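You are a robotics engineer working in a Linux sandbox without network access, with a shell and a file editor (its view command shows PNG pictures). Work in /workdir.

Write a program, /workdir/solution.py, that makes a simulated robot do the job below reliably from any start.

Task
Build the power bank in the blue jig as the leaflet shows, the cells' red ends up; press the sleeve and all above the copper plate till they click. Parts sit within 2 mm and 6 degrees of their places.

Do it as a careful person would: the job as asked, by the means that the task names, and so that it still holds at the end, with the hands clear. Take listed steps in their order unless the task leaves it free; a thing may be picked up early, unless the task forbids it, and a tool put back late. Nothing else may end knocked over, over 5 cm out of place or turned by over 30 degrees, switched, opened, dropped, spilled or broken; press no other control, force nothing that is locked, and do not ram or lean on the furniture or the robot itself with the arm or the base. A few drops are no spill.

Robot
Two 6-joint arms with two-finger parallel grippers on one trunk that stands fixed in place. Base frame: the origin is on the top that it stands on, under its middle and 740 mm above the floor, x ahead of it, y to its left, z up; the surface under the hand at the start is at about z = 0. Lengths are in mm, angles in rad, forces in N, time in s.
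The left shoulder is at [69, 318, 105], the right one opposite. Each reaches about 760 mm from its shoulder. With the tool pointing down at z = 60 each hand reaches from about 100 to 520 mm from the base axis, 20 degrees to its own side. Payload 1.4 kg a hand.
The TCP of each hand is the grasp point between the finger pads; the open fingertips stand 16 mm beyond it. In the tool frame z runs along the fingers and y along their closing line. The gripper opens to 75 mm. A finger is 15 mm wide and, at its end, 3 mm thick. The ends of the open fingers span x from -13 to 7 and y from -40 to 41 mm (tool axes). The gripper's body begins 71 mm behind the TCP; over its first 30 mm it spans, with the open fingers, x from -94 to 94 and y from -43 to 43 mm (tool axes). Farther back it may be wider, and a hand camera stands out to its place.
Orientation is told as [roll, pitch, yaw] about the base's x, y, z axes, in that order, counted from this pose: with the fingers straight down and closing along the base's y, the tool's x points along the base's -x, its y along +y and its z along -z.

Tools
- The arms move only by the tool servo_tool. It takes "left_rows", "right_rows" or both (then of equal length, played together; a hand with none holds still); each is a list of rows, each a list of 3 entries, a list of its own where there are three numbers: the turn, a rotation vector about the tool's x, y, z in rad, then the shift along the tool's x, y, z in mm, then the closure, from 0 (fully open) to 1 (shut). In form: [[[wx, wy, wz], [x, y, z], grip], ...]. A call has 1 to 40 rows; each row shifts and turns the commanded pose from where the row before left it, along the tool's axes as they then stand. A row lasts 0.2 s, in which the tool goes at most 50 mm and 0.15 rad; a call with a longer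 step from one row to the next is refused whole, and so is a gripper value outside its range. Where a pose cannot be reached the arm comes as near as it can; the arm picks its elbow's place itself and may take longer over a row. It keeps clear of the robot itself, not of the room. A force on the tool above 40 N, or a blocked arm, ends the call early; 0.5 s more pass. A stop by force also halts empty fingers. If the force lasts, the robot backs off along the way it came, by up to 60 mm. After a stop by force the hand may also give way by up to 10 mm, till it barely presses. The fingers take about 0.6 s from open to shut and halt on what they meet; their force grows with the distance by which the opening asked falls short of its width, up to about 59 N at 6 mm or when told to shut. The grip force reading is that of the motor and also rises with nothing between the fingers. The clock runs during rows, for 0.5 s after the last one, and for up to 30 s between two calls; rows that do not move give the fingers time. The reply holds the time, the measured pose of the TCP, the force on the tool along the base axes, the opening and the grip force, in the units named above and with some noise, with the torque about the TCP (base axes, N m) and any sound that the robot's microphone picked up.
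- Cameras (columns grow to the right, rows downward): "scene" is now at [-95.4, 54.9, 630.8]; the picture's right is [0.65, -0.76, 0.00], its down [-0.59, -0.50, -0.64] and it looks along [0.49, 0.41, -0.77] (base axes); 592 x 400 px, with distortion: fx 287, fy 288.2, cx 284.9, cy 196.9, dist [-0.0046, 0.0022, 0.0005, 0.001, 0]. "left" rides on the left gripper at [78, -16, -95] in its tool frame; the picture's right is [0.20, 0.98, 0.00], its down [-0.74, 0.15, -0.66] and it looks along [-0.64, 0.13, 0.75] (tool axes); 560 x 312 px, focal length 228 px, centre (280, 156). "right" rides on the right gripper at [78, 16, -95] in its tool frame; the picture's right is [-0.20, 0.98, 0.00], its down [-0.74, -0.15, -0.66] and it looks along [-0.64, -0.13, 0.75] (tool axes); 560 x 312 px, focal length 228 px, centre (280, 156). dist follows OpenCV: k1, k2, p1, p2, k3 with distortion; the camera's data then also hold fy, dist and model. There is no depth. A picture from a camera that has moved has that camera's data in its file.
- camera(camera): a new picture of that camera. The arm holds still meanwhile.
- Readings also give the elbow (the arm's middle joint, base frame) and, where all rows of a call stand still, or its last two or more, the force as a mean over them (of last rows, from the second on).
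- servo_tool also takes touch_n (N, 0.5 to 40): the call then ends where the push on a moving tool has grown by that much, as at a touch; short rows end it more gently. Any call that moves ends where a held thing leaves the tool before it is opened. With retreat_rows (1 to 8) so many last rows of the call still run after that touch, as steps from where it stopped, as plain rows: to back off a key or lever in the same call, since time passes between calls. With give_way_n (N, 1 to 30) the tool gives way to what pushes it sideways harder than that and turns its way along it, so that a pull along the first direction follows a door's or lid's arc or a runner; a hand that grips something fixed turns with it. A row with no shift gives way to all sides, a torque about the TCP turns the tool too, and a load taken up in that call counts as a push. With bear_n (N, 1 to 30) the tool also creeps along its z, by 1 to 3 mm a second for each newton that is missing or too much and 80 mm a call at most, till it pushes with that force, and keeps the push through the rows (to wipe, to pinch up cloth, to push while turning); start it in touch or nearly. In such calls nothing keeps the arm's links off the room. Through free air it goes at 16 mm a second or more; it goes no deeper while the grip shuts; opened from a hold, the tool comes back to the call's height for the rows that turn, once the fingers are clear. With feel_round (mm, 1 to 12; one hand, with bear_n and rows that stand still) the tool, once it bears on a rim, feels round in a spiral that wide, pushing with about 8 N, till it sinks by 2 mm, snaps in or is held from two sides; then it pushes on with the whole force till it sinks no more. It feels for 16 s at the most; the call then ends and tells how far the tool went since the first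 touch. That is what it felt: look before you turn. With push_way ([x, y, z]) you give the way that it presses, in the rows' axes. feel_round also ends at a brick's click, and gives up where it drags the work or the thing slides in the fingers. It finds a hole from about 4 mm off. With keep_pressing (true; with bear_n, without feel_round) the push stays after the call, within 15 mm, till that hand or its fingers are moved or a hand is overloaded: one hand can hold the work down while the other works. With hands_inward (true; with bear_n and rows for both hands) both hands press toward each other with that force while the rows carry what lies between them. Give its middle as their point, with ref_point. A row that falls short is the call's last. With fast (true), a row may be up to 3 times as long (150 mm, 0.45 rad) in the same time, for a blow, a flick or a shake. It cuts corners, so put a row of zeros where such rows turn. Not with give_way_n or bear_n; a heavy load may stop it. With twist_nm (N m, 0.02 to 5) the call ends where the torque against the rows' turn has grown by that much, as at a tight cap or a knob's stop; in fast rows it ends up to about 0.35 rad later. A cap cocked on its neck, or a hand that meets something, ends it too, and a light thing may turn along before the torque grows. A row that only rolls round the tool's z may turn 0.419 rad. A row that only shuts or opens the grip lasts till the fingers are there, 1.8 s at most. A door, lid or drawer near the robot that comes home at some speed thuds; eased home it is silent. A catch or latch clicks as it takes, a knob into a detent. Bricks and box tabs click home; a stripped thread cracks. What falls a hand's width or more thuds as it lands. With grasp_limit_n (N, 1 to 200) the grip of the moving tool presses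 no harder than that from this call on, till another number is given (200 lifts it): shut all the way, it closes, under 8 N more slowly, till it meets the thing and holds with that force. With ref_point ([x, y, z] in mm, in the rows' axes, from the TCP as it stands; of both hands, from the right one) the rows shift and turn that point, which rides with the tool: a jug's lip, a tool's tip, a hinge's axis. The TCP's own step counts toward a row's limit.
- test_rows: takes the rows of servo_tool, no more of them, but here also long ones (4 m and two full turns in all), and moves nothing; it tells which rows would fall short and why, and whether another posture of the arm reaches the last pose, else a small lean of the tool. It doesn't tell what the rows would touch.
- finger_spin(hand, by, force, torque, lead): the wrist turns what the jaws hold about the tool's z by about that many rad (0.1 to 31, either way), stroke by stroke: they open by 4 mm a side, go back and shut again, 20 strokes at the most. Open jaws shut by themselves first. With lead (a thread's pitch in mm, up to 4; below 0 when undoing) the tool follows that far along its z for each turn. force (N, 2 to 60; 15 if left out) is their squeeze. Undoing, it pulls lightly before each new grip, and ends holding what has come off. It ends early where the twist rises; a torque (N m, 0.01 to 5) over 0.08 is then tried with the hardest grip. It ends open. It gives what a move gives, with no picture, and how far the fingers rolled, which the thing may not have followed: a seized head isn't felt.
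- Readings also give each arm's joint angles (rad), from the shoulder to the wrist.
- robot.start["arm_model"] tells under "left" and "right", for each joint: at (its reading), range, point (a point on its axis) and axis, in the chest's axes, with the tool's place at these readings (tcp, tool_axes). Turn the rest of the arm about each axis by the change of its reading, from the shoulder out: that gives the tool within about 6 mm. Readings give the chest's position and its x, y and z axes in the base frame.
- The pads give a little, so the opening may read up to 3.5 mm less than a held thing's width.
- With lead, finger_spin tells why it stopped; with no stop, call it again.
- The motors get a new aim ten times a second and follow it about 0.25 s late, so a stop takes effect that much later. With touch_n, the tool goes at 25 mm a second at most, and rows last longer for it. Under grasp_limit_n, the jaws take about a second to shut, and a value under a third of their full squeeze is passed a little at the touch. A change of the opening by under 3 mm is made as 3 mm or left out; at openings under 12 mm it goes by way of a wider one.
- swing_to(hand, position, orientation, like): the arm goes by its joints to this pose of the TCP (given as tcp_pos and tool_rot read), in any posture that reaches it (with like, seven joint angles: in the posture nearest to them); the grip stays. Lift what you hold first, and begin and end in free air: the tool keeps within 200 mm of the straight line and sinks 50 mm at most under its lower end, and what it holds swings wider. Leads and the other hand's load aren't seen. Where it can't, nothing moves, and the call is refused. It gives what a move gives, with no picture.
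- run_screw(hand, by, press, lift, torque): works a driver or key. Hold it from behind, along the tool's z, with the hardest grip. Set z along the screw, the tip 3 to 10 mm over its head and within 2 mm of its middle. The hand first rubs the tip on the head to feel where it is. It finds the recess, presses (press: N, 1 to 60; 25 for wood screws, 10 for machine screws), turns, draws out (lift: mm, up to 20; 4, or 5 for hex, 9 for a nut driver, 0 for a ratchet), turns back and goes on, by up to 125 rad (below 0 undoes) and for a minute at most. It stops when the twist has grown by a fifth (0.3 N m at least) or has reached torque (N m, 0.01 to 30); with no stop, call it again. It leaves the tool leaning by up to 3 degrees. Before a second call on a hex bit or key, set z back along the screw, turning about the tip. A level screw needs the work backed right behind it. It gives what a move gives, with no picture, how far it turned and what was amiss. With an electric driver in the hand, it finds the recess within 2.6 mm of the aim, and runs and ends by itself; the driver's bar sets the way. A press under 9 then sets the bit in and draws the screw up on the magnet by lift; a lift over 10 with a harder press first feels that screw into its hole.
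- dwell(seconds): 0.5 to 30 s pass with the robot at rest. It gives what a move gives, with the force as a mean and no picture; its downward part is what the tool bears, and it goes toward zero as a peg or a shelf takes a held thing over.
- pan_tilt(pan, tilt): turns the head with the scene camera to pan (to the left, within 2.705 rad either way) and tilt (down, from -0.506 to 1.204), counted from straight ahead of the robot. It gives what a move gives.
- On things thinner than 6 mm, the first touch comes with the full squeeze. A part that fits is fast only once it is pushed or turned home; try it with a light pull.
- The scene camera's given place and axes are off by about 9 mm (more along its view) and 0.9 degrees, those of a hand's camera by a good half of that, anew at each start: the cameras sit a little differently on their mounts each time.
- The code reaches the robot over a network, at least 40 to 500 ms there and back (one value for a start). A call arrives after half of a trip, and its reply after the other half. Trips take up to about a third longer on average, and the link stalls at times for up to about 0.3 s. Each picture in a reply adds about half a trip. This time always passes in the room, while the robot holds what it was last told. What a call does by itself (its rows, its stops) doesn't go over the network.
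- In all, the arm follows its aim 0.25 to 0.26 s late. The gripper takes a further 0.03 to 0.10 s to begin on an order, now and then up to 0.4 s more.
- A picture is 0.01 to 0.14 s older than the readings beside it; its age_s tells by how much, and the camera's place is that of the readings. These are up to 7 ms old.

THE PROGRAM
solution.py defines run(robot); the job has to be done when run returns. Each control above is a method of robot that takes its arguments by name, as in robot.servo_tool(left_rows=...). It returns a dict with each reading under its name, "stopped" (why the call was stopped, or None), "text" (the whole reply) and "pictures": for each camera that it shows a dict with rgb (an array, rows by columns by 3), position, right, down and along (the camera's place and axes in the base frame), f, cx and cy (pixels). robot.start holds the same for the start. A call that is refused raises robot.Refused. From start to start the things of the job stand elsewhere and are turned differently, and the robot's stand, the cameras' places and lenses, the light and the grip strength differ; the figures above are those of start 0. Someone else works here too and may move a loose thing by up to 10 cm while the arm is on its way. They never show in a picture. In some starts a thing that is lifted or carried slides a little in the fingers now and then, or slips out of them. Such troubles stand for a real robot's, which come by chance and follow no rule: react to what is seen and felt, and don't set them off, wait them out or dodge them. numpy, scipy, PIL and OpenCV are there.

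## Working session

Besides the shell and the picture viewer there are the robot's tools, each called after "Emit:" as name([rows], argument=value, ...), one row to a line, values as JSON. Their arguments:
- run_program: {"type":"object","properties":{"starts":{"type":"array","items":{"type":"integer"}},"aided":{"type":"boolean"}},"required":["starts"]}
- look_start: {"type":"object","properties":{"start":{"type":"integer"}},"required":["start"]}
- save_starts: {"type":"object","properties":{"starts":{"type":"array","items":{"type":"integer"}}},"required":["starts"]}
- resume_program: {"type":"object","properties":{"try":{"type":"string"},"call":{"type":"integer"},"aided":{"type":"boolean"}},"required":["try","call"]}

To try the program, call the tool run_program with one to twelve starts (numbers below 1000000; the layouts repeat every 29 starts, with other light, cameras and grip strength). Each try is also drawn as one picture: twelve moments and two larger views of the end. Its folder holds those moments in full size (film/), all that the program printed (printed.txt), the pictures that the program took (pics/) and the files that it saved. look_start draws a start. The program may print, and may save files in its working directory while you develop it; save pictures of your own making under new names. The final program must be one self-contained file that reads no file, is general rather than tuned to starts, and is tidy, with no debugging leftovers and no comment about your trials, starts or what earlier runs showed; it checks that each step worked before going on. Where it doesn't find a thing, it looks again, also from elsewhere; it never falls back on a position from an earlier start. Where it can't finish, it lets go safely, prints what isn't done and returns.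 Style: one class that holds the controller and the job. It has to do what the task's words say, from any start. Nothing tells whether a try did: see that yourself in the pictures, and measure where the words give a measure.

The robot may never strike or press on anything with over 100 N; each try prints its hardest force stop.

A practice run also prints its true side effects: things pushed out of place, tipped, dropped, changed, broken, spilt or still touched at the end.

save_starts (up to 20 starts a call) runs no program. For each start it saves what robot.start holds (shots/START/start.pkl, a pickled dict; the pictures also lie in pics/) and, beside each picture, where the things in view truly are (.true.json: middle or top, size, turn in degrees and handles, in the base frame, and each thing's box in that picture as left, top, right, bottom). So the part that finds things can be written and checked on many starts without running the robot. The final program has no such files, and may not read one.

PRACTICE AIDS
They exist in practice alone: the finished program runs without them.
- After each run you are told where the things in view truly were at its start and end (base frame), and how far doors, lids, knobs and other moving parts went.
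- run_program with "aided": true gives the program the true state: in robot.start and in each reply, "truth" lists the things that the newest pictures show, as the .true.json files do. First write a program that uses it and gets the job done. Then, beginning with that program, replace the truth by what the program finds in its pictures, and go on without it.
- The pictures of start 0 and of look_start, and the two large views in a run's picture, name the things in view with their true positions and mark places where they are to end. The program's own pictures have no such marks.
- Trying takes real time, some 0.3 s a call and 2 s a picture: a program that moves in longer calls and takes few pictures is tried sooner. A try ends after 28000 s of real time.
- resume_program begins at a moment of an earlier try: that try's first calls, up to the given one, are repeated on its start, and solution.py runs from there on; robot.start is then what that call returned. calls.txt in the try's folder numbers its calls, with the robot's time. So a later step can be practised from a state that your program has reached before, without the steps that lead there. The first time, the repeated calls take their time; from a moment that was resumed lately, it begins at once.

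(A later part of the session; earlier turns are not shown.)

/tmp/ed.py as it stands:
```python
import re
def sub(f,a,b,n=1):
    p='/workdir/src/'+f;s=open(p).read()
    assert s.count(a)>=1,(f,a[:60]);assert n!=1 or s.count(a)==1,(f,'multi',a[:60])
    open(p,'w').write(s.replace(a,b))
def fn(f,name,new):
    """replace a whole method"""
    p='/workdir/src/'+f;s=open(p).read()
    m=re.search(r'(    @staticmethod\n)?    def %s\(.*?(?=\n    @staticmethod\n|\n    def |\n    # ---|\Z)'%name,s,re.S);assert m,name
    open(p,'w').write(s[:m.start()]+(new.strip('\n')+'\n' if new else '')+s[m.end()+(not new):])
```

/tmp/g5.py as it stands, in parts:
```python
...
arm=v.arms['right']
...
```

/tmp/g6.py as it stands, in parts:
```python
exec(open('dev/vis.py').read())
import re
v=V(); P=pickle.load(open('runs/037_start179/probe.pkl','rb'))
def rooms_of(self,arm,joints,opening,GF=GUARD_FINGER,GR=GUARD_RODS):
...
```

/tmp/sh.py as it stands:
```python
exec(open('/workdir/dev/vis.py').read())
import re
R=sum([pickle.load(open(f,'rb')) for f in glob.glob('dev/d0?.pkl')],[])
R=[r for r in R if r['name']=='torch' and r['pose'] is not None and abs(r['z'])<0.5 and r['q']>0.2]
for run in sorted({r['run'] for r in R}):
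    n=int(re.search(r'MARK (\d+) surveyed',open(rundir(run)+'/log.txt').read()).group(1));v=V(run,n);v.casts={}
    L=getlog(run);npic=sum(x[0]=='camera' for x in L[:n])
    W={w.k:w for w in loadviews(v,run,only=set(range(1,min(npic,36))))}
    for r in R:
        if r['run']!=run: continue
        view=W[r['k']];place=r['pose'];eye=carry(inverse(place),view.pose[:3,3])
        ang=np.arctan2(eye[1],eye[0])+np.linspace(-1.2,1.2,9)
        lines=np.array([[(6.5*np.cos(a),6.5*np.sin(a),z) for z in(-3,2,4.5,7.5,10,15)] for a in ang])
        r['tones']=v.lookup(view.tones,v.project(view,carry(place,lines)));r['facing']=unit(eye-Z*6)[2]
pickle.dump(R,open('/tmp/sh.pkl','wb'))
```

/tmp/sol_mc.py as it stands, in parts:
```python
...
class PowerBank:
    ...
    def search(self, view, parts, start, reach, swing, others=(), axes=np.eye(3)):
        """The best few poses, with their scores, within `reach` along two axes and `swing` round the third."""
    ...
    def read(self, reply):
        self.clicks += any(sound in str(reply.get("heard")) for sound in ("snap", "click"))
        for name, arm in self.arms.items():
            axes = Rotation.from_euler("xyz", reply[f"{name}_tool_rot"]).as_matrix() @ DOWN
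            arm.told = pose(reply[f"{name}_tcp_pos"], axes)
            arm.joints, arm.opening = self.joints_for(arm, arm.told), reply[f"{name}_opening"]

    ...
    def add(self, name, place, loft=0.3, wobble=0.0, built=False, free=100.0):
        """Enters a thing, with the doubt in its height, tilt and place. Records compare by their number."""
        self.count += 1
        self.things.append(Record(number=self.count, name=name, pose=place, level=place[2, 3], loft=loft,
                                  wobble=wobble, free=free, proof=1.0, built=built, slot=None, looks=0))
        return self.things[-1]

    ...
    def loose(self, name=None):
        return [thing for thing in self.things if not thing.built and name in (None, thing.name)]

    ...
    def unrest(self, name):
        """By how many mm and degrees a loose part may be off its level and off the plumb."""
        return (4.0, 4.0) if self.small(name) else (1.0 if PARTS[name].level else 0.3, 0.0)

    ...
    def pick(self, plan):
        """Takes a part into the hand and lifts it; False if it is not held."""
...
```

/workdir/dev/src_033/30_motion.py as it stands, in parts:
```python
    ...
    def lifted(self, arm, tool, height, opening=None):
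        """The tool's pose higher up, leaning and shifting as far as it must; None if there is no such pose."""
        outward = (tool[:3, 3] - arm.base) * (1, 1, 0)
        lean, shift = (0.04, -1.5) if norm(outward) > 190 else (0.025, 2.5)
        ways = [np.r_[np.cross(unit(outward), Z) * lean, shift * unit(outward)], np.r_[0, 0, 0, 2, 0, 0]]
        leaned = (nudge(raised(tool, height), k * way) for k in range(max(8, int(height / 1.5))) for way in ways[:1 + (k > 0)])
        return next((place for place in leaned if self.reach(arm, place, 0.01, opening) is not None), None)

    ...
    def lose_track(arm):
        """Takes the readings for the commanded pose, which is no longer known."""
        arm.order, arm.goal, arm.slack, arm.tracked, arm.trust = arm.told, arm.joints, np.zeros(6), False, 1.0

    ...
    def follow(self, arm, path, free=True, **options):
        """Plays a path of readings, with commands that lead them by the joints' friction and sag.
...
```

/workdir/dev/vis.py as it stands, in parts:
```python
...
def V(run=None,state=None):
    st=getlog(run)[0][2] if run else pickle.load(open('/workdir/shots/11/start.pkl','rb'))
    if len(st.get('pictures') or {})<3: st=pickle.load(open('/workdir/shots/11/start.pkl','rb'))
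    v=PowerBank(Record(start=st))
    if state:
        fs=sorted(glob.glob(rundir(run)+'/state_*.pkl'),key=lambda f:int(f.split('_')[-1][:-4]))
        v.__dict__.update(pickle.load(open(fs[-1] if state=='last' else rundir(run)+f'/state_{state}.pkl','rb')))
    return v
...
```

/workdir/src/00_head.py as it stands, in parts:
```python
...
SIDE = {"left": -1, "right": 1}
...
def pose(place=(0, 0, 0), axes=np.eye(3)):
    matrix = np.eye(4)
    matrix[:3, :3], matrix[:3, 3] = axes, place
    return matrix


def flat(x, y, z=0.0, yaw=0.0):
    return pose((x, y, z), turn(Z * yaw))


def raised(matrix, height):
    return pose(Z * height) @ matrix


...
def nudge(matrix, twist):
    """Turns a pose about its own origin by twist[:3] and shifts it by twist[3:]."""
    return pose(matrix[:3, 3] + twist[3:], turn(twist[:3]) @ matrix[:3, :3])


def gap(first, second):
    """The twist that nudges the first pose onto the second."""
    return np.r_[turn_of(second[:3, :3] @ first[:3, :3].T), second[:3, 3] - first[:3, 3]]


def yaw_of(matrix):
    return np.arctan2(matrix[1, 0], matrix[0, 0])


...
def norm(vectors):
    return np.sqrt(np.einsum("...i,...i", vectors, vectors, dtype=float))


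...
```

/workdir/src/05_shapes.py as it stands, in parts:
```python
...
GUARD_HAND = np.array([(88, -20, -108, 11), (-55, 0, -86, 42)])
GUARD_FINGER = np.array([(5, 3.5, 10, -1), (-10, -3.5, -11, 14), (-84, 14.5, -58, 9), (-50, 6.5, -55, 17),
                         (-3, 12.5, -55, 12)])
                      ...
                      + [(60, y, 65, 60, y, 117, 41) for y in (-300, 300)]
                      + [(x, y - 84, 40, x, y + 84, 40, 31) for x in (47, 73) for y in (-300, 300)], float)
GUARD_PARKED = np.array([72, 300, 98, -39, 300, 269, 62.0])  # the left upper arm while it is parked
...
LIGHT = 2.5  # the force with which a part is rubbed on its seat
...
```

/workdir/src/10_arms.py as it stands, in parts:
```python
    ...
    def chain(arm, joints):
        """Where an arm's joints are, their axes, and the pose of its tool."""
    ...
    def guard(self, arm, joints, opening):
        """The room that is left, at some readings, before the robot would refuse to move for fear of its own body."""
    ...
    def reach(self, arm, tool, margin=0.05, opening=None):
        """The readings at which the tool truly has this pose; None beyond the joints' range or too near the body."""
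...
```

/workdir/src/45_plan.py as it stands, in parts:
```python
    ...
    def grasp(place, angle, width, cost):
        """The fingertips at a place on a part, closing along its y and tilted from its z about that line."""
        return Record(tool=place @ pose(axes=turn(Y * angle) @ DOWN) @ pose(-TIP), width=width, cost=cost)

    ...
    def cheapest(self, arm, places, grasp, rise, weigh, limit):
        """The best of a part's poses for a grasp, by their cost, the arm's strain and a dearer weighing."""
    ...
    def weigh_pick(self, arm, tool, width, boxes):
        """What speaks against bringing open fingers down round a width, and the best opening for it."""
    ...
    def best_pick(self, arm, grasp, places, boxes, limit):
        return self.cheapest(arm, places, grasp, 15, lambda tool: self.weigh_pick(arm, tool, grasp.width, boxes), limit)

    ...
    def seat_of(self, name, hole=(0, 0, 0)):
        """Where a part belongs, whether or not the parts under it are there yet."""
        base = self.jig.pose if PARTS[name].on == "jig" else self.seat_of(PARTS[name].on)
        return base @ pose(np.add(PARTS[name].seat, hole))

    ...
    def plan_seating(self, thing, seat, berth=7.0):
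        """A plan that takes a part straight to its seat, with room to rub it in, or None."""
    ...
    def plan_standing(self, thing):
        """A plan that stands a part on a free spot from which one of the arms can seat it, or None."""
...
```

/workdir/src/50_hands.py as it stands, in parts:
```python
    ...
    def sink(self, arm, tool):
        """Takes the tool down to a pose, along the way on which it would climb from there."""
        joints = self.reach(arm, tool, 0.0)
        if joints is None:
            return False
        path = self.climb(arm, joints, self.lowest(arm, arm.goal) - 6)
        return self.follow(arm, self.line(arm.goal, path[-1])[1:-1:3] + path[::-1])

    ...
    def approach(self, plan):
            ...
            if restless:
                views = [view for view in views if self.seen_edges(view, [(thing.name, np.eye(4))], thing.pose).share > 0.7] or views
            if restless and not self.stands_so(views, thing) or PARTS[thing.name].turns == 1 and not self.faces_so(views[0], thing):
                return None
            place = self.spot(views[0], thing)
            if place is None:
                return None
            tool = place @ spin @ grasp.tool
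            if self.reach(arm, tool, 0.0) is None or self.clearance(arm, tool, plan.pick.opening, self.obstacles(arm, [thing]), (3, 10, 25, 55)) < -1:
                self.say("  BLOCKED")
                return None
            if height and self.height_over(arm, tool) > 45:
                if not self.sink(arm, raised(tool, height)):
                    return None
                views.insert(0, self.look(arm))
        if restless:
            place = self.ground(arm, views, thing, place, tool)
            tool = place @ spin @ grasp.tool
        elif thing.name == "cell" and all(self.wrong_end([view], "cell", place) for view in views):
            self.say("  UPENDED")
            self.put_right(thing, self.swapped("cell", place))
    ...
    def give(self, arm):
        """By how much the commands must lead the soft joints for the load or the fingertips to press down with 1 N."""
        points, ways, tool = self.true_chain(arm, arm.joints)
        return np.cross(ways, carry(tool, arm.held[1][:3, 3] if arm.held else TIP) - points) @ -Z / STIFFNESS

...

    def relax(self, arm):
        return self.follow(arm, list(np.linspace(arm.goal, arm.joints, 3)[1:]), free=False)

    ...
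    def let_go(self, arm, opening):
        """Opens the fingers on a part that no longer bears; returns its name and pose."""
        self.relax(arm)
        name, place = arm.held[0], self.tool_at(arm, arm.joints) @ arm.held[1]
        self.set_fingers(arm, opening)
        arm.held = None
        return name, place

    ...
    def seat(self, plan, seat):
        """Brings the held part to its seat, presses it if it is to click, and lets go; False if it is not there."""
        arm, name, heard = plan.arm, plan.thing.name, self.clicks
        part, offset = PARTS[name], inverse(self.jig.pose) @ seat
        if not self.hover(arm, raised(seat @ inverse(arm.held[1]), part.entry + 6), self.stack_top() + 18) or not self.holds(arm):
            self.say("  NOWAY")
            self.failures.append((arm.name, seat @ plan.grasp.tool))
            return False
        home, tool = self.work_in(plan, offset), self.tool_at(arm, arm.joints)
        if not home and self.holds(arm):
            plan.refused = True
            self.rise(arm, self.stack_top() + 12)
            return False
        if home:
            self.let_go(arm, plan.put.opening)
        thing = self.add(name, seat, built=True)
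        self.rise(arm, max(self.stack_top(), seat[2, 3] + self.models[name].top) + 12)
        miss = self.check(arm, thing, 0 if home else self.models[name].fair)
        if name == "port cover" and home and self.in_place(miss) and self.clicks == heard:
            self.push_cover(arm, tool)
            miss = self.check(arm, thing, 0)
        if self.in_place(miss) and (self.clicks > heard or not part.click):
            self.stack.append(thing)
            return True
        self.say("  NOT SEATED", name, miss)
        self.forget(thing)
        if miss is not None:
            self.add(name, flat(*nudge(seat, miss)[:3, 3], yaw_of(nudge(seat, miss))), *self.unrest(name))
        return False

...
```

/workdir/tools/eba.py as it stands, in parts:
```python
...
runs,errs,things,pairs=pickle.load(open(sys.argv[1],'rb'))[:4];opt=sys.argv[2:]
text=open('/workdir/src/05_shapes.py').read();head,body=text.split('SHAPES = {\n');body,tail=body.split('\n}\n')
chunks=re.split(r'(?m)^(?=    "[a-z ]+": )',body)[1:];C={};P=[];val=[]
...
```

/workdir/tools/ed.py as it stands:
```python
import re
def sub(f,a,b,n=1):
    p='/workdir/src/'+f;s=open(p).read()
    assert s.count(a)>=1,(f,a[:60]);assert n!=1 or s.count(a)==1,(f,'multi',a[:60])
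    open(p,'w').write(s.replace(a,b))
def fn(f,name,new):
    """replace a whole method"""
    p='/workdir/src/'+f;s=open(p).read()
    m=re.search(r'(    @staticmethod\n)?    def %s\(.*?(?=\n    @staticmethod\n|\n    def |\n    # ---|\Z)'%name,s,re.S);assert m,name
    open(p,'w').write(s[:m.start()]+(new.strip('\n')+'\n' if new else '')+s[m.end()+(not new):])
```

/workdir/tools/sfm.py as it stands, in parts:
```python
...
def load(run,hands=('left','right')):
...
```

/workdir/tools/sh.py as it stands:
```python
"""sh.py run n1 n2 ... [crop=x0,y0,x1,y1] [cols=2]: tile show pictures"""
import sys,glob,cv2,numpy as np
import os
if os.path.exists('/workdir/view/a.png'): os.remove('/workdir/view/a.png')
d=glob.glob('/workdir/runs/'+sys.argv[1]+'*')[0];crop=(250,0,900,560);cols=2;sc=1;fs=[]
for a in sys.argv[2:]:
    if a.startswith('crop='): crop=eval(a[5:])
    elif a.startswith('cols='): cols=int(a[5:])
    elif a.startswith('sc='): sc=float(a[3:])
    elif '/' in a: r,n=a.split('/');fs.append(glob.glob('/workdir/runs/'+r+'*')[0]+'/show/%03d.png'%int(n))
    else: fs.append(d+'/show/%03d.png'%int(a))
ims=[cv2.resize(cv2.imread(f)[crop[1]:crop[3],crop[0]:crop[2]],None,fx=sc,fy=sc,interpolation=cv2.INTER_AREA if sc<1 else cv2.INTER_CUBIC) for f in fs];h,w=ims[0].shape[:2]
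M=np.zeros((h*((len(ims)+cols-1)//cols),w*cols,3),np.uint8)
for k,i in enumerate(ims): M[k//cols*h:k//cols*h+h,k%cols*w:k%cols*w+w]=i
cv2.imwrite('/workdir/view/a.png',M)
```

View /workdir/view/a.png

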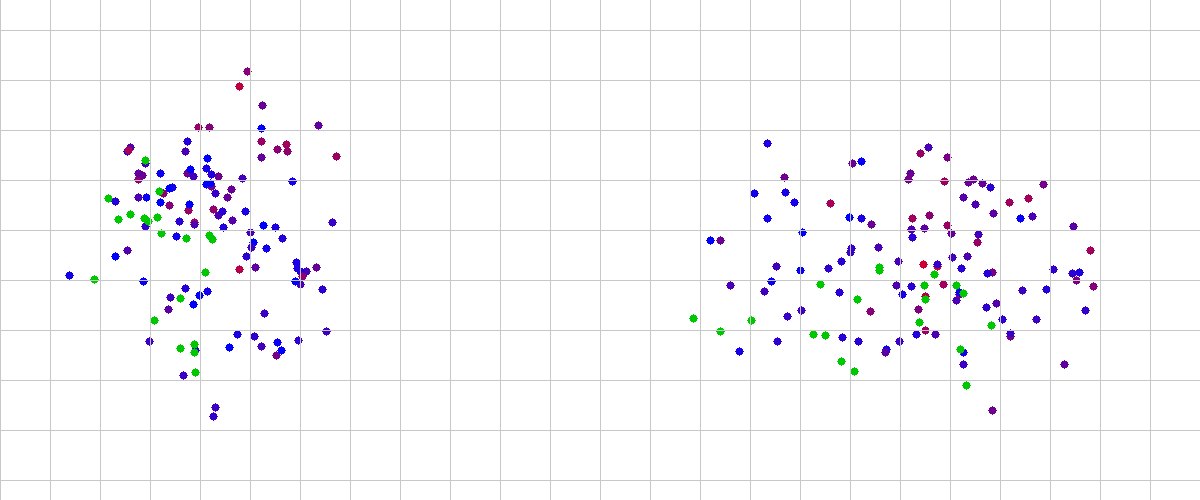

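```bash
cd /workdir && cat > /tmp/g8.py <<'E'
import sys; sys.argv.append('x')
exec(open('/tmp/g6.py').read())
from scipy.optimize import least_squares
T=np.array([v.chain(v.arms[n],(a+b)/2)[2] for n,a,b in B if rooms_of(v,v.arms[n],b,30)[0].min()>4]); Sg=np.array([SIDE[n] for n,a,b in B if rooms_of(v,v.arms[n],b,30)[0].min()>4])
T0=np.array([v.chain(v.arms[n],a)[2] for n,a in F]); S0=np.array([SIDE[n] for n,a in F])
def pts(T,S,P):
    W=np.einsum('nij,kj->nki',T[:,:3,:3],P)+T[:,None,:3,3]; W[:,:,1]*=S[:,None]; return W
def sd(p,T,S):
    k=np.linspace(0,1,8)[:,None]; P=p[0:3]*(1-k)+p[3:6]*k; P=np.vstack([P,P*(1,-1,1)])
    W=pts(T,S,P); c=np.array([p[6],-300,p[7]]); h=np.abs(p[8:11]); d=np.abs(W-c)-h
    return (norm(np.maximum(d,0))+np.minimum(d.max(2),0)).min(1)-p[11]
rng=np.random.default_rng(0);R=[]
for it in range(60):
    p0=np.r_[rng.normal((0,20,5),10),rng.normal((-20,20,-50),20),60,rng.uniform(0,40),rng.uniform(0,35),rng.uniform(60,100),rng.uniform(0,20),rng.uniform(10,50)]
    r=least_squares(lambda p:np.r_[sd(p,T,Sg),np.minimum(sd(p,T0,S0),0),(p-p0)*0.01],p0,loss='soft_l1',max_nfev=60)
    R.append((r.cost,r.x,np.percentile(r.fun[:len(T)],[0,10,50,90,100])))
for c,x,q in sorted(R,key=lambda r:r[0])[:6]: print(round(c),x.round(0),q)
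E
python /tmp/g8.py; python - <<'E'
import pickle,collections,re
P=pickle.load(open('/workdir/runs/037_start179/probe.pkl','rb'))
print(collections.Counter(re.sub(r'[-\d.]+','N',re.sub(r'row [\d, ]+ \(','(',t))[:130] for _,_,t in P).most_common(8))
E
```

```text
117 20
110 [ -6.  29.  56.   5. -15. -33.  75.  20.  71. 135.   0.   2.] [-2.1  -1.6   0.05  3.34 13.05]
340 [   1.   39.    9.   29.   33. -104.   35.   45.   47.   95.   -0.   23.] [-8.1  -4.16  0.2   9.41 23.87]
340 [   1.   39.    9.   27.   31. -102.   39.   45.   43.   95.    0.   23.] [-8.2  -4.18  0.24  9.33 23.98]
341 [  1.  39.   8.  25.  35. -92.  46.  45.  35.  94.   0.  25.] [-7.65 -4.15  0.21  9.2  23.9 ]
343 [  1.  39.   8.  16.  36. -61.  46.  44.  35.  94.   2.  24.] [-8.1  -4.11  0.2   9.3  23.99]
343 [  1.  39.   8.  17.  36. -61.  44.  44.  37.  94.   2.  24.] [-8.19 -4.06  0.22  9.3  23.99]
[("right hand would fall short: (row N: the arm would meet the robot's body; short by N mm and N rad; no clear posture reaches the la", 71), ("left hand would fall short: (row N: the arm would meet the robot's body; short by N mm and N rad; no clear posture reaches the las", 60), ('every row is in reach', 20), ("left hand would fall short: (row N: the arm would meet the robot's body; short by N mm and N rad; another posture of the arm reach", 1)]
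```

```bash
cd /workdir && sed -i 's/,30)/,OP)/g; s/^import re/import re; OP=75/' /tmp/g6.py && python /tmp/g6.py; grep -n "def park" -A12 src/30_motion.py; grep -n "opening\|, 30\|75" tools/body5.py | head
```

```text
117 20
(False, 3) 10 [-5.6  -1.38  0.25  1.48  5.  ]
(False, 6) 6 [-1.7 -1.5  0.4  1.1  1.9]
(False, 7) 4 [0.1  0.4  1.7  3.84 5.4 ]
(False, 8) 2 [0.   0.64 1.6  2.56 3.2 ]
(False, 9) 16 [-8.  -3.6 -0.9  2.2  5.5]
(True, 5) 62 [-6.3  -2.58  0.65  3.1   7.7 ]
(True, 6) 17 [-6.9  -3.96 -1.4   0.32  4.3 ]
free [-4.66 -1.3   3.03  4.61  7.01]
257:    def park(self, arm):
258-        if np.abs(arm.joints - PARK).max() > 0.05 and not (arm.studied and self.travel(arm, PARK)):
259-            path = self.climb(arm, arm.joints, 2 * CRUISE) if arm.studied else [arm.joints]
260-            self.follow(arm, self.thin(arm, path + self.line(path[-1], PARK), 42))
261-            self.regain_track(arm)
10:def dist(q,op=75):
14:        p=carry(F[bb[0]],b[k,:3]-(1<=k<=10)*np.sign(b[k,1])*Y*(75-op)/2)
24:                h=key.split()[0];c+=1;v.read(rp);print(s,i,rp[h+'_opening'],rp[h+'_tcp_pos'],dist(v.arms[h].joints,rp[h+"_opening"]),rp[key][-28:])
```

```bash
cd /workdir && cat > /tmp/g8.py <<'E'
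import sys; sys.argv.append('x')
exec(open('/tmp/g6.py').read())
from scipy.optimize import least_squares
sel=[(n,a,b) for n,a,b in B if rooms_of(v,v.arms[n],b,75)[:5].min()>7]
T=np.array([v.chain(v.arms[n],(a+b)/2)[2] for n,a,b in sel]); Sg=np.array([SIDE[n] for n,a,b in sel]); print(len(T))
fr=F+[(n,a) for n,a,b in B]
T0=np.array([v.chain(v.arms[n],a)[2] for n,a in fr]); S0=np.array([SIDE[n] for n,a in fr])
def pts(T,S,P):
    W=np.einsum('nij,kj->nki',T[:,:3,:3],P)+T[:,None,:3,3]; W[:,:,1]*=S[:,None]; return W
def sd(p,T,S,mode):
    G=p[6:].reshape(-1,4); G=np.vstack([G+(0,37.5,0,0),(G+(0,37.5,0,0))*(1,-1,1,1)])
    W=pts(T,S,G[:,:3]); c=np.array([60,-300,p[0]])
    if mode==0: d=np.abs(W-c)-np.abs(p[1:4]); e=norm(np.maximum(d,0))+np.minimum(d.max(2),0)
    else: d=np.abs(W-c)-np.abs(p[1:4]); d[...,1]=np.maximum(d[...,1],0); e=norm(d) 
    return (e-p[4]-G[:,3]).min(1)
rng=np.random.default_rng(0)
for mode in (0,1):
 for nb in (2,3):
  R=[]
  for it in range(25):
    p0=np.r_[np.r_[40,13,84,2,31,0]+rng.normal(0,5,6),(np.array([(5,3.5,10,0),(-10,-3.5,-11,14),(-5,3,12,0)])[:nb]+rng.normal(0,4,(nb,4))).ravel()]
    r=least_squares(lambda p:np.r_[sd(p,T,Sg,mode),np.minimum(sd(p,T0,S0,mode),0),(p-p0)*0.03],p0,loss='soft_l1',max_nfev=60)
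    R.append((r.cost,r.x,np.percentile(r.fun[:len(T)],[0,10,50,90,100])))
  for c,x,q in sorted(R,key=lambda r:r[0])[:2]: print(mode,nb,round(c),x.round(1),q)
E
python /tmp/g8.py
```

```text
117 20
66
0 2 98 [36.9 25.8 99.1 12.7 11.5 -2.4 -5.6 -5.8  2.5  7.5  9.9  4.4 18.8 -5.3] [-4.11 -1.71  0.31  4.12  8.46]
0 2 98 [ 37.6  24.1  97.4  10.9  18.4  -1.9  10.    4.2  18.  -10.2  -5.3  -5.2   1.8   2.9] [-4.54 -1.83  0.18  3.96  8.42]
0 3 78 [ 38.7  32.7 105.5 -15.6   5.4   2.6   7.6  -9.    3.   -3.1   9.4   4.4  20.2  -5.5  -6.8  -3.7  11.5   1.1] [-3.96 -1.12  0.19  2.84  7.72]
0 3 80 [ 36.1  28.  103.4  15.   11.9  -0.8   9.6   4.2  21.2  -9.8  -2.4  -3.6 -33.    9.4  -5.9  -4.3   9.7  -0. ] [-3.75 -1.01  0.2   3.92  9.53]
1 2 123 [40.  14.1 88.9  0.  24.6 -3.2  8.3  2.5 15.4 -1.8 -6.  -3.5 -0.4 10.1] [-4.49 -2.5   0.76  3.95  6.83]
1 2 123 [40.1 14.1 88.9 -0.  21.   1.9  8.4  2.6 15.3  1.7 -5.7 -3.2 -0.2 13.5] [-4.5  -2.61  0.74  3.89  6.88]
1 3 112 [ 20.6 -14.1  90.1 -19.6  24.3   7.3   7.9   2.   15.7  -2.2   1.7  -2.4  -8.8   5.1  -7.   -2.4   3.3   7.2] [-4.38 -2.47  0.55  3.17  7.74]
1 3 112 [ 20.   14.1  90.3 -19.7  20.6  -5.    7.6   1.7  16.    1.7  34.1  -8.   -2.7 -14.6  -7.   -2.3   4.1  10.6] [-4.59 -2.38  0.5   3.21  7.6 ]
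```

```bash
cd /workdir && python - <<'E'
exec(open('tools/ed.py').read())
sub('05_shapes.py','GUARD_FINGER = np.array([(5, 3.5, 10, -1), (-10, -3.5, -11, 14),','GUARD_FINGER = np.array([(8, 2.5, 15, 0), (-6, -3.5, 0, 11), (-10, -3.5, -11, 14),')
sub('05_shapes.py','[(x, y - 84, 40, x, y + 84, 40, 31) for x in (47, 73)','[(x, y - 89, 40, x, y + 89, 40, 24) for x in (46, 74)')
sub('50_hands.py','if not self.sink(arm, raised(tool, height)):','if not self.sink(arm, self.lifted(arm, tool, height)):')
sub('50_hands.py','(3, 10, 25, 55)) < -1:','(3, 10, 25, 55)) < -1 or self.lifted(arm, tool, height) is None:')
sub('30_motion.py','''        leaned = (nudge(raised(tool, height), k * way) for k in range(max(8, int(height / 1.5))) for way in ways[:1 + (k > 0)])
        return next((place for place in leaned if self.reach(arm, place, 0.01, opening) is not None), None)''',
'''        steps = [k * way for k in range(max(8, int(height / 1.5))) for way in ways[:1 + (k > 0)]]
        margins = (0.03, 0.01) if self.pinched and height > 5 else (0.01,)
        offers = ((nudge(raised(tool, height), step), margin) for margin in margins for step in steps)
        return next((place for place, margin in offers if self.reach(arm, place, margin, opening) is not None), None)''')
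sub('50_hands.py','''    def relax(self, arm):
        return self.follow(arm, list(np.linspace(arm.goal, arm.joints, 3)[1:]), free=False)''','''    def relax(self, arm, force=0.0):
        """Lets the commands come to where the arm is, but for a force straight down."""
        return self.follow(arm, list(np.linspace(arm.goal, arm.joints + self.give(arm) * force, 3)[1:]), free=False)''')
sub('50_hands.py','''        """Opens the fingers on a part that no longer bears; returns its name and pose."""
        self.relax(arm)''','''        """Opens the fingers on a part that hardly bears any more; returns its name and pose."""
        self.relax(arm, 0.6 * LIGHT * (arm.held[0] == "port cover"))''')
sub('50_hands.py','''            self.add(name, flat(*nudge(seat, miss)[:3, 3], yaw_of(nudge(seat, miss))), *self.unrest(name))''','''            place = nudge(seat, np.r_[miss[:5], max(miss[5], part.entry)])
            self.add(name, flat(*place[:3, 3], yaw_of(place)), *self.unrest(name))''')
E
python /tmp/g6.py; sed -i 's/OP=75/OP=28/' /tmp/g6.py; python /tmp/g5.py | tail -32 | cut -c1-200; grep -n "pinched" src/08_class.py; cat tools/plan4.py
```

```text
117 20
(False, 3) 11 [-5.6 -1.2 -0.1  1.3  5. ]
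(False, 5) 12 [-5.3  -3.7  -0.9   1.92  5.5 ]
(False, 6) 11 [-8.  -3.1  0.1  2.2  5.9]
(False, 7) 2 [0.1 0.3 0.6 0.9 1.1]
(False, 8) 4 [-1.7  -1.58 -0.45  1.48  2.8 ]
(False, 9) 2 [3.2  3.64 4.3  4.96 5.4 ]
(True, 5) 25 [-6.4  -3.52 -0.3   2.3   6.1 ]
(True, 6) 43 [-5.   -1.5  -0.2   1.36  5.3 ]
(True, 7) 5 [-4.6  -2.04  1.2   2.3   3.9 ]
(True, 8) 2 [-2.6  -1.98 -1.05 -0.12  0.5 ]
free [-4.28  0.08  2.22  5.64 10.21]
[ 0.61 -0.25  0.73 -1.68  2.12 -1.58] [-3.77  4.21  2.73] [  60. -300.    0.]
539 [80.9, -164.7, 111.9] [-0.4  -0.24 -0.88] [-0.07 -0.95  0.29] [ 1.18 -0.01  2.04  1.51  1.29 -0.32] ([((0, 3), np.float64(29.9)), ((7, 11), np.float64(41.5)), ((7, 12), np.float64(49.9)), ((5, 11)
541 [80.8, -164.6, 111.9] [-0.4  -0.24 -0.88] [-0.07 -0.95  0.29] [ 1.17 -0.01  2.04  1.51  1.29 -0.32] ([((0, 3), np.float64(29.9)), ((7, 11), np.float64(41.5)), ((7, 12), np.float64(49.9)), ((5, 11)
549 [78.3, -150.5, 107.7] [-0.2  -0.36 -0.91] [ 0.05 -0.93  0.36] [ 1.38  0.07  1.97  1.51  1.44 -0.23] ([((0, 3), np.float64(39.6)), ((7, 11), np.float64(49.6)), ((2, 8), np.float64(52.0)), ((5, 5), 
551 [74.5, -171.7, 65.6] [-0.23 -0.56 -0.8 ] [ 0.07 -0.83  0.56] [ 1.38  0.26  2.08  1.44  1.45 -0.22] ([((7, 11), np.float64(6.4)), ((5, 5), np.float64(10.9)), ((7, 12), np.float64(13.9)), ((7, 5), n
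560 [74.7, -172.8, 65.4] [-0.22 -0.55 -0.8 ] [ 0.07 -0.83  0.55] [ 1.38  0.25  2.08  1.44  1.45 -0.23] ([((7, 11), np.float64(6.0)), ((5, 5), np.float64(9.9)), ((7, 12), np.float64(13.0)), ((7, 5), np
569 [73.3, -172.1, 66.0] [-0.22 -0.56 -0.8 ] [ 0.07 -0.83  0.56] [ 1.39  0.26  2.08  1.44  1.45 -0.22] ([((7, 11), np.float64(5.9)), ((5, 5), np.float64(10.5)), ((7, 12), np.float64(13.5)), ((7, 5), n
1
('right', 32, 0.5, 90, array([3.51, 0.1 ]), np.float64(-6.5), array([-0.41, -0.53, -0.74]))
18:        self.pinched = False  # whether plans may do with less room and with grasps more askew
"""plan4.py RUN...: plan all parts of a surveyed state under other arm errors; print the hard ones"""
exec(open('/workdir/dev/vis.py').read())
import re,glob
E=[]
for d in sorted(glob.glob('/workdir/runs/03[04]_*')):
    f=sorted(glob.glob(d+'/state_*.pkl'),key=lambda s:int(re.search(r'_(\d+).pkl',s).group(1)))[-2]
    E.append({k:a.errors for k,a in pickle.load(open(f,'rb'))['arms'].items()})
def best(v,th,seat):
    for m in (False,True):
        v.pinched=m
        for tag,f in (('',lambda:v.plan_seating(th,seat)),('s',lambda:v.plan_standing(th)),('l',lambda:v.plan_laying(th))):
            p=f()
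            if p: return p.cost+100*(m)+(0 if tag=='' or v.lying(th) else 15),f'{tag}{"!"*(m)}{p.cost:.0f}'
    return 999,'NONE'
for run in sys.argv[1:]:
    n=re.search(r'MARK (\d+) surveyed',open(rundir(run)+'/log.txt').read()).group(1)
    v=V(run,n);own={k:a.errors for k,a in v.arms.items()};print(run,int(run.split('start')[1])%29,flush=True)
    for k in PARTS:
        for hole in (HOLES if k=='cell' else [(0,0,0)]):
            ths=sorted(v.loose(k),key=lambda t:norm(v.middle(t)-v.jig.pose[:3,3]));seat=v.seat_of(k,hole)
            if ths:
                th=ths[0]
                for a in v.arms.values(): a.errors=own[a.name]
                c,s=best(v,th,seat);o=[s]
                if c>15:
                    for e in E[1::3]:
                        for a in v.arms.values(): a.errors=e[a.name]
                        o.append(best(v,th,seat)[1])
                    print('   ',k,v.middle(th).round(),'lying'*int(v.lying(th)),*o,flush=True)
                v.things.remove(th)
            v.stack.append(v.add(k,seat,built=True))
```

```bash
cd /workdir && python - <<'E'
exec(open('tools/ed.py').read())
sub('45_plan.py','''        return self.cheapest(arm, places, grasp, 15, lambda tool: self.weigh_pick(arm, tool, grasp.width, boxes), limit)''','''        rise = 6 if self.pinched else 15
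        return self.cheapest(arm, places, grasp, rise, lambda tool: self.weigh_pick(arm, tool, grasp.width, boxes), limit)''')
E
cat > /tmp/g9.py <<'E'
exec(open('/workdir/dev/vis.py').read())
import re
E=[]
for d in sorted(glob.glob('/workdir/runs/03[56]_*')):
    f=sorted(glob.glob(d+'/state_*.pkl'),key=lambda s:int(re.search(r'_(\d+).pkl',s).group(1)))[-2]
    E.append({k:a.errors for k,a in pickle.load(open(f,'rb'))['arms'].items()})
v=V('036_start179',481)
for t in v.loose('indicator'): v.things.remove(t)
th=v.add('indicator',flat(75,-178,0),*v.unrest('indicator'))
for e in [{k:a.errors for k,a in v.arms.items()}]+E:
    for a in v.arms.values(): a.errors=e[a.name]
    o=[]
    for m in (False,True):
        v.pinched=m
        p=v.plan_seating(th,v.seat_of('indicator')) or v.plan_standing(th)
        if p:
            t=p.pick.place@p.grasp.tool; j=v.reach(p.arm,t,0.,p.pick.opening)
            o=[m,round(p.cost),t[:3,2],p.pick.opening,round(v.guard(p.arm,j,p.pick.opening),1),p.put.place[2,3].round(),gap(t,v.lifted(p.arm,t,22,p.pick.opening))[3:]];break
    print(e['right'][:6]*57,e['right'][10:13],*o)
E
python /tmp/g9.py
```

```text
Traceback (most recent call last):
  File "/tmp/g9.py", line 5, in <module>
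    f=sorted(glob.glob(d+'/state_*.pkl'),key=lambda s:int(re.search(r'_(\d+).pkl',s).group(1)))[-2]
      ~~~~~~~~~~~~~~~~~~~~~~~~~~~~~~~~~~~~~~~~~~~~~~~~~~~~~~~~~~~~~~~~~~~~~~~~~~~~~~~~~~~~~~~~~^^^^
IndexError: list index out of range
```

```bash
cd /workdir && sed -i 's/03\[56\]_/03[46]_/' /tmp/g9.py && python /tmp/g9.py
```

```text
[ 0.61 -0.25  0.73 -1.68  2.12 -1.58] [-3.77  4.21  2.73] True 28 [-0.29 -0.34 -0.89] 27 9.0 94.0 [ 1.93 12.35 22.  ]
[-0.53 -0.15  0.91 -1.09 -1.93 -0.4 ] [-0.87 -0.94  2.28] False 11 [-0.07 -0.27 -0.96] 37 10.8 94.0 [ 0.  0. 22.]
[0.47 0.5  0.39 0.82 0.21 0.2 ] [ 7.9  -1.74  4.82] False 10 [-0.07 -0.27 -0.96] 37 14.2 94.0 [ 0.  0. 22.]
[-0.26  0.02 -0.57 -2.52 -1.02  1.81] [-12.52  -4.11   0.82] True 13 [-0.2  -0.35 -0.91] 37 9.0 94.0 [ 1.45  9.89 22.  ]
[ 0.49 -0.07  0.76 -2.16  1.98 -1.39] [-5.32  3.55  5.  ] True 13 [-0.   -0.41 -0.91] 37 9.4 94.0 [ 1.43 12.42 22.  ]
[ 0.32 -0.43  0.49  1.77  1.26 -2.1 ] [ 9.88  3.52 -0.68] False 20 [-0.14 -0.51 -0.85] 31 9.5 94.0 [ 0.  0. 22.]
[ 0.78 -0.29  0.73 -1.71  2.18 -0.2 ] [-3.48  1.67  4.5 ] True 11 [-0.07 -0.27 -0.96] 37 8.4 94.0 [ 1.28  9.92 22.  ]
[ 0.08  0.33 -0.65  4.21 -0.23  1.45] [16.24 -2.75 -2.61] False 8 [-0.14 -0.24 -0.96] 37 20.5 94.0 [ 0.  0. 22.]
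[ 0.68 -0.1  -0.57 -1.43  2.45  3.95] [-5.59 -1.78  1.6 ] False 13 [-0.27 -0.07 -0.96] 31 20.5 94.0 [ 0.  0. 22.]
[-0.36  0.33 -0.4  -1.01 -1.1   0.82] [-4.68 -4.68  2.19] False 37 [-0.14 -0.53 -0.84] 31 18.1 0.0 [ 0.  0. 22.]
[ 0.54 -0.42  0.13  1.59  2.18  1.52] [ 7.83  0.23 -0.95] False 10 [-0.07 -0.27 -0.96] 37 12.6 94.0 [ 0.  0. 22.]
[ 0.13 -0.21  0.33  2.26  0.46  0.79] [13.09 -0.19  0.3 ] False 9 [-0.14 -0.24 -0.96] 37 15.8 94.0 [ 0.  0. 22.]
[ 0.61 -0.25  0.73 -1.68  2.12 -1.58] [-3.77  4.21  2.73] True 28 [-0.29 -0.34 -0.89] 27 9.0 94.0 [ 1.93 12.35 22.  ]
[-0.02 -0.35  0.95  0.87  0.16 -0.02] [ 8.12 -0.47  4.83] False 9 [-0.14 -0.24 -0.96] 37 16.2 94.0 [ 0.  0. 22.]
[-0.28  0.24 -0.55 -0.81 -1.06  0.81] [-3.93 -1.6   1.04] True 13 [-0.11 -0.39 -0.91] 37 12.1 94.0 [ 0.65  4.96 22.  ]
[ 0.6  -0.48  0.55 -2.51  1.8   2.95] [-4.19  0.41  5.64] True 13 [-0.11 -0.39 -0.91] 37 10.1 94.0 [ 1.3   9.91 22.  ]
[ 0.24  0.78 -0.1  -1.76 -0.11  0.21] [-5.08 -1.56  4.47] True 13 [-0.11 -0.39 -0.91] 37 11.9 94.0 [ 0.98  7.44 22.  ]
[ 0.14  0.34 -0.3  -2.16  0.86 -4.3 ] [-6.35  4.16  4.83] False 20 [-0.14 -0.51 -0.85] 31 10.0 94.0 [ 0.  0. 22.]
[0.39 0.01 0.32 1.37 1.29 1.69] [ 8.56 -1.39  2.19] False 10 [-0.07 -0.27 -0.96] 37 13.6 94.0 [ 0.  0. 22.]
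[-0.44  0.22 -0.68 -0.17 -2.49  4.16] [-1.47 -4.31  0.66] False 24 [ 0.12 -0.32 -0.94] 27 14.8 94.0 [ 0.  0. 22.]
[-0.23 -0.17 -0.29  0.62 -0.52  5.74] [ 1.72 -3.4   0.83] False 12 [-0.11 -0.39 -0.91] 37 17.9 94.0 [ 0.  0. 22.]
```

```bash
cd /workdir && grep -n "def servo" -A52 src/30_motion.py | cut -d- -f2- | cut -c1-170
```

```text
180:    def servo(self, arm, orders, **options):
        """Commands a series of poses; False if they were cut short.

        Rows count to 0.1 mm, so each makes up for the last one's rounding."""
        rows = []
        for order in orders:
            twist = gap(arm.order, order)
            for left in range(int(max(norm(twist[:3]) / 0.148, norm(twist[3:]) / 49)) + 1, 0, -1):
                spin, shift = gap(arm.order, order).reshape(2, 3) @ arm.order[:3, :3] / left
                rows.append([spin.round(4).tolist(), shift.round(1).tolist(), arm.grip])
                arm.order = arm.order @ pose(rows[-1][1], turn(rows[-1][0]))
        for first in range(0, len(rows), 40):
            try:
                reply = self.robot.servo_tool(**{f"{arm.name}_rows": rows[first:first + 40]}, **options)
            except self.robot.Refused:
                self.lose_track(arm)
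                return False
            self.read(reply)
            if reply["stopped"] or any("out of reach" in key for key in reply):
                self.lose_track(arm)
                return False
        return True

    @staticmethod
    def lose_track(arm):
        """Takes the readings for the commanded pose, which is no longer known."""
        arm.order, arm.goal, arm.slack, arm.tracked, arm.trust = arm.told, arm.joints, np.zeros(6), False, 1.0

    def regain_track(self, arm):
        """Makes the commanded pose known again by naming one outright; the hand must be in free air."""
        place = arm.told[:3, 3].round(1)
        angles = Rotation.from_matrix(arm.told[:3, :3] @ DOWN).as_euler("xyz").round(3)
        try:
            reply = self.robot.swing_to(hand=arm.name, position=place.tolist(), orientation=angles.tolist(),
                                        like=np.insert(arm.joints, 2, 0).tolist())
        except self.robot.Refused:
            return
        self.read(reply)
        self.lose_track(arm)
        if not reply["stopped"]:
            arm.order, arm.tracked = pose(place, Rotation.from_euler("xyz", angles).as_matrix() @ DOWN), True
            arm.goal, arm.sag, arm.trust = self.joints_for(arm, arm.order), np.zeros(6), 0.5

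    def follow(self, arm, path, free=True, **options):
        """Plays a path of readings, with commands that lead them by the joints' friction and sag.

        The sag is learnt from paths that end in free air. Returns whether it ran to its end."""
        arm.trust = 0.5 if np.abs(path[-1] - arm.goal).max() > 0.2 else max(0.2, arm.trust / (1 + arm.trust))
        orders = []
        for joints in path:
            arm.slack = np.clip(arm.slack + 2 * (joints - arm.goal), -FRICTION, FRICTION)
            arm.goal = joints
            orders.append(self.chain(arm, np.clip(joints + arm.slack + arm.sag, JOINT_LOW + 0.01, JOINT_HIGH - 0.01))[2])
```

```bash
cd /workdir && python - <<'E'
exec(open('tools/ed.py').read())
sub('30_motion.py','''            if reply["stopped"] or any("out of reach" in key for key in reply):
                self.lose_track(arm)''','''            short = any("out of reach" in key for key in reply)
            if reply["stopped"] or short:
                self.pinched |= short
                self.lose_track(arm)''')
E
python tools/build.py resume=036_start179:481
```

```text
2519 lines
```

Emit:
resume_program(try="036_start179", call=481, aided=true)

```text
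start 179: the program ran to its end; ended at 2411 s after 500 calls; force stops 0; side effects: none; picture: runs/038_start179/film.png
truly, at the start (base frame, mm): bottom cap middle [347.0, 61.0, 5.0], turned -96.0 degrees; spring plate middle [252.0, -175.0, 18.0], turned -94.0 degrees; cell frame middle [146.0, -45.0, 38.0], turned 63.0 degrees; round cell middle [175.0, 241.0, 33.0], turned 179.0 degrees; round cell middle [337.0, 227.0, 33.0], turned -104.0 degrees; round cell middle [261.0, 88.0, 33.0], turned -86.0 degrees; round cell middle [335.0, 292.0, 33.0], turned 147.0 degrees; round cell middle [62.0, 105.0, 33.0], turned 31.0 degrees; round cell middle [135.0, 159.0, 33.0], turned 42.0 degrees; round cell middle [405.0, 265.0, 33.0], turned -35.0 degrees; round cell middle [197.0, 86.0, 33.0], turned 152.0 degrees; copper contact plate middle [329.0, -180.0, 21.0], turned -94.0 degrees; outer sleeve middle [427.0, 186.0, 33.0], turned -33.0 degrees; charging board middle [407.0, -185.0, 21.0], turned -94.0 degrees; charge indicator middle [75.0, -178.0, 6.0], turned 19.0 degrees; torch module middle [525.0, -196.0, 6.0], turned 123.0 degrees
truly, at the end (base frame, mm): bottom cap middle [260.0, 10.0, 17.0], turned -90.0 degrees; copper contact plate middle [259.0, 9.0, 90.0], turned -90.0 degrees; outer sleeve middle [260.0, 10.0, 52.0], turned -90.0 degrees; charging board middle [259.0, 9.0, 97.0], turned -90.0 degrees; torch module middle [267.0, 4.0, 100.0], turned 164.0 degrees; top cap middle [454.0, -21.0, 13.0], turned -102.0 degrees; cell holder middle [236.0, 226.0, 10.0], turned -78.0 degrees
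Not done: indicator, top cap, port cover
```

```bash
cd /workdir; python tools/sum.py 038_start179 | cut -c1-900; awk '/SHIFT indicator|PLAN indicator right/{f=1} f' runs/038_start179/log.txt | sed -e 's/  */ /g; s/np.float64//g; s/array//g' | grep -v "sight\|PIC\|explore\|stands" | cut -c1-250 | head -40
```

```text
038_start179 surveyed@481:  | end@981: Pl GONE MISSED ex17 SHIFT(indi-none) Pr MISSED ex2 SHIFT(indi-none) ex2 SHIFT(indi-none) ex42 SHIFT(indi-none) ex2 SHIFT(indi-none) ex42 SHIFT(indi-none) ex2 SHIFT(indi-none) ex32 SHIFT(indi) BLOCKED MISSED SHIFT(indi) BLOCKED MISSED SHIFT(indi) BLOCKED MISSED SHIFT(indi) BLOCKED MISSED Pl RIVAL MISSED SHIFT(indi-none) ex28 Pl GONE MISSED ex17 SHIFT(indi) BLOCKED MISSED SHIFT(indi) BLOCKED MISSED SHIFT(indi) BLOCKED MISSED SHIFT(indi) BLOCKED MISSED | cpu 400 wall 2413 rss 337 
SHIFT indicator [ 74.21 -177.39 2.79] None
PLAN indicator right 44.43 [ 74.21 -177.39 2.79] [-0.53 0. -0.85] 27
 end indicator 0.99 12.0 0.37
 spot indicator 0.68 1.0 [ 0.85 -2.18 5.48 0.2 0.09 -0.43]
 end indicator 0.98 12.0 0.34
 spot indicator 0.51 1.0 [ 1.82 4.35 1.06 -0.14 0.19 0.6 ]
 land [-0.05 0.53 1.08]
 #535 r n=1 {'grasp_limit_n': 55} pos [77.2, -174.4, 32.9] F [-0.3, 0.1, 2.2] op 0.0 
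 MISSED indicator 0.0
 guess indicator [(0.63, ([ 64., -187., 2.]), 1.0), (0.55, ([ 68., -187., 10.]), -1.0)]
 NEW indicator 119 0.35 [ 64.38 -186.81 7.33] 1.0 []
 end indicator 0.68 0 0.17
 NEW indicator 120 0.39 [ 65.82 -186.87 5.24] -1.0 [('indicator', 119)]
 guess indicator [(0.61, ([ 64., -187., 2.]), 1.0), (0.35, ([ 67., -189., 4.]), 0.9)]
 guess indicator [(0.08, ([ 210., -214., 5.]), 0.8), (0.0, ([ 202., -209., 1.]), 1.0)]
 end indicator 0.43 0 0.06
SHIFT indicator [ 63.21 -188.68 14.68] None
 guess indicator [(0.64, ([ 65., -188., 11.]), -1.0), (0.6, ([ 63., -188., 2.]), 1.0)]
 end indicator 0.86 0 0.45
 NEW indicator 122 0.34 [ 63.53 -189.25 6.71] 1.0 []
 guess indicator []
 guess indicator [(0.6, ([ 64., -188., 2.]), 1.0), (0.52, ([ 63., -188., 2.]), 1.0)]
 guess indicator [(0.02, ([ 209., -238., 5.]), 0.8), (0.0, ([ 203., -234., 13.]), -1.0)]
 end indicator 0.38 0 0.03
SHIFT indicator [ 62.72 -189.22 1.7 ] None
 guess indicator [(0.56, ([ 65., -188., 11.]), -1.0), (0.49, ([ 67., -189., -1.]), 1.0)]
 end indicator 0.79 0 0.47
 guess indicator [(0.49, ([ 67., -189., -1.]), 1.0), (0.44, ([ 63., -188., 6.]), 0.9)]
 guess indicator [(0.62, ([ 66., -191., 11.]), -1.0), (0.62, ([ 65., -189., 2.]), 1.0)]
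 end indicator 0.85 0 0.27
 guess indicator [(0.28, ([225., 1., 12.]), 0.1), (0.24, ([218., -5., 7.]), 0.7)]
 guess indicator []
 guess indicator [(0.62, ([ 65., -189., 1.]), 1.0), (0.62, ([ 66., -190., 11.]), -1.0)]
 end indicator 0.85 0 0.2
 guess indicator [(0.0, ([ 253., -131., 9.]), -0.0), (0.0, ([ 274., -119., 10.]), 0.1)]
 guess indicator [(0.22, ([220., 11., 12.]), 0.2), (0.21, ([222., 8., 9.]), 0.1)]
 guess indicator [(0.16, ([ 311., -336., 10.]), -0.1)]
 guess indicator [(0.1, ([ 338., -310., 13.]), -0.0), (0.04, ([ 348., -313., 6.]), 0.8)]
 guess indicator [(0.1, ([ 306., -308., 15.]), -0.1), (0.07, ([ 298., -310., 21.]), 0.0)]
 guess indicator [(0.02, ([ 217., -337., 10.]), -0.1), (0.01, ([ 222., -337., 10.]), -0.0)]
```

```bash
cd /workdir && awk '/PLAN indicator right/{f=1} f' runs/038_start179/log.txt | sed -e 's/  */ /g; s/np.float64//g; s/array//g' | cut -c1-200 | head -14; python - <<'E'
import pickle,numpy as np
L=pickle.load(open('runs/038_start179/log.pkl','rb'))
print(len(L))
for i in range(44,57):
    e=L[i]; r=e[2]
    t=[t for t in r.get('truth',[]) if 'indic' in t.get('name','')]
    kw={k:(len(v) if 'rows' in k else v) for k,v in e[1].items()}
    print(i+481,e[0],kw, r.get('right_tcp_pos'), r.get('right_tool_rot'), r.get('right_opening'), t and (t[0]['centre'],t[0]['tilt']))
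E
ls runs/038_start179/show | head -8; python tools/sh.py 038_start179 $(ls runs/038_start179/show | sed 's/.png//' | awk '$1>520 && $1<536') crop=250,0,900,560
```

```text
PLAN indicator right 44.43 [ 74.21 -177.39 2.79] [-0.53 0. -0.85] 27
 #528 PIC 20 right
 #530 PIC 21 right
 sight jig 1 0.81 1.0 0.81 0.34 [-0.07 -0.27 1.4 0.89]
 stands [(0.64, 1.0), (0.64, 1.0), (0.64, 1.0), (0.64, 1.0), (0.57, 1.0), (0.57, 1.0), (0.64, 1.0), (0.63, 1.0), (0.64, 1.0)]
 end indicator 0.99 12.0 0.37
 spot indicator 0.68 1.0 [ 0.85 -2.18 5.48 0.2 0.09 -0.43]
 #532 PIC 22 right
 stands [(0.58, 1.0), (0.58, 1.0), (0.58, 1.0), (0.48, 0.9), (0.22, 0.9), (0.57, 1.0), (0.57, 1.0), (0.59, 1.0), (0.24, 0.9), (0.52, 1.0), (0.59, 1.0), (0.58, 1.0), (0.29, 0.9)]
 end indicator 0.98 12.0 0.34
 spot indicator 0.51 1.0 [ 1.82 4.35 1.06 -0.14 0.19 0.6 ]
 land [-0.05 0.53 1.08]
 #535 r n=1 {'grasp_limit_n': 55} pos [77.2, -174.4, 32.9] F [-0.3, 0.1, 2.2] op 0.0 
 MISSED indicator 0.0
501
525 camera {'camera': 'right'} None None None ([75.0, -178.0, 6.0], 0)
526 servo_tool {'right_rows': 1} [60.3, -178.3, 109.6] [0.028, 0.096, 0.113] 27.5 ([75.0, -178.0, 6.0], 0)
527 servo_tool {'right_rows': 9} [54.4, -171.9, 101.7] [-0.131, 0.15, 0.686] 27.5 ([75.0, -178.0, 6.0], 0)
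528 camera {'camera': 'right'} None None None ([75.0, -178.0, 6.0], 0)
529 servo_tool {'right_rows': 12} [82.4, -145.2, 111.0] [0.385, 0.25, 1.552] 27.5 ([75.0, -178.0, 6.0], 0)
530 camera {'camera': 'right'} None None None ([75.0, -178.0, 6.0], 0)
531 servo_tool {'right_rows': 6} [80.8, -162.9, 51.0] [0.413, 0.426, 1.564] 27.5 ([75.0, -178.0, 6.0], 0)
532 camera {'camera': 'right'} None None None ([75.0, -178.0, 6.0], 0)
533 servo_tool {'right_rows': 3} [77.5, -174.2, 34.9] [0.441, 0.55, 1.58] 27.5 ([75.0, -178.0, 6.0], 0)
534 servo_tool {'right_rows': 2} [77.6, -173.5, 30.5] [0.44, 0.548, 1.578] 27.3 ([75.0, -178.0, 6.0], 0)
535 servo_tool {'right_rows': 1, 'grasp_limit_n': 55} [77.2, -174.4, 32.9] [0.443, 0.56, 1.576] 0.0 ([63.0, -189.0, 6.0], 0)
536 servo_tool {'right_rows': 1} [76.7, -175.0, 30.3] [0.441, 0.558, 1.576] 27.1 ([63.0, -189.0, 6.0], 0)
537 servo_tool {'right_rows': 9} [83.0, -147.0, 110.7] [0.391, 0.26, 1.547] 27.1 ([63.0, -189.0, 6.0], 0)
487.png
530.png
532.png
820.png
827.png
833.png
840.png
918.png
```

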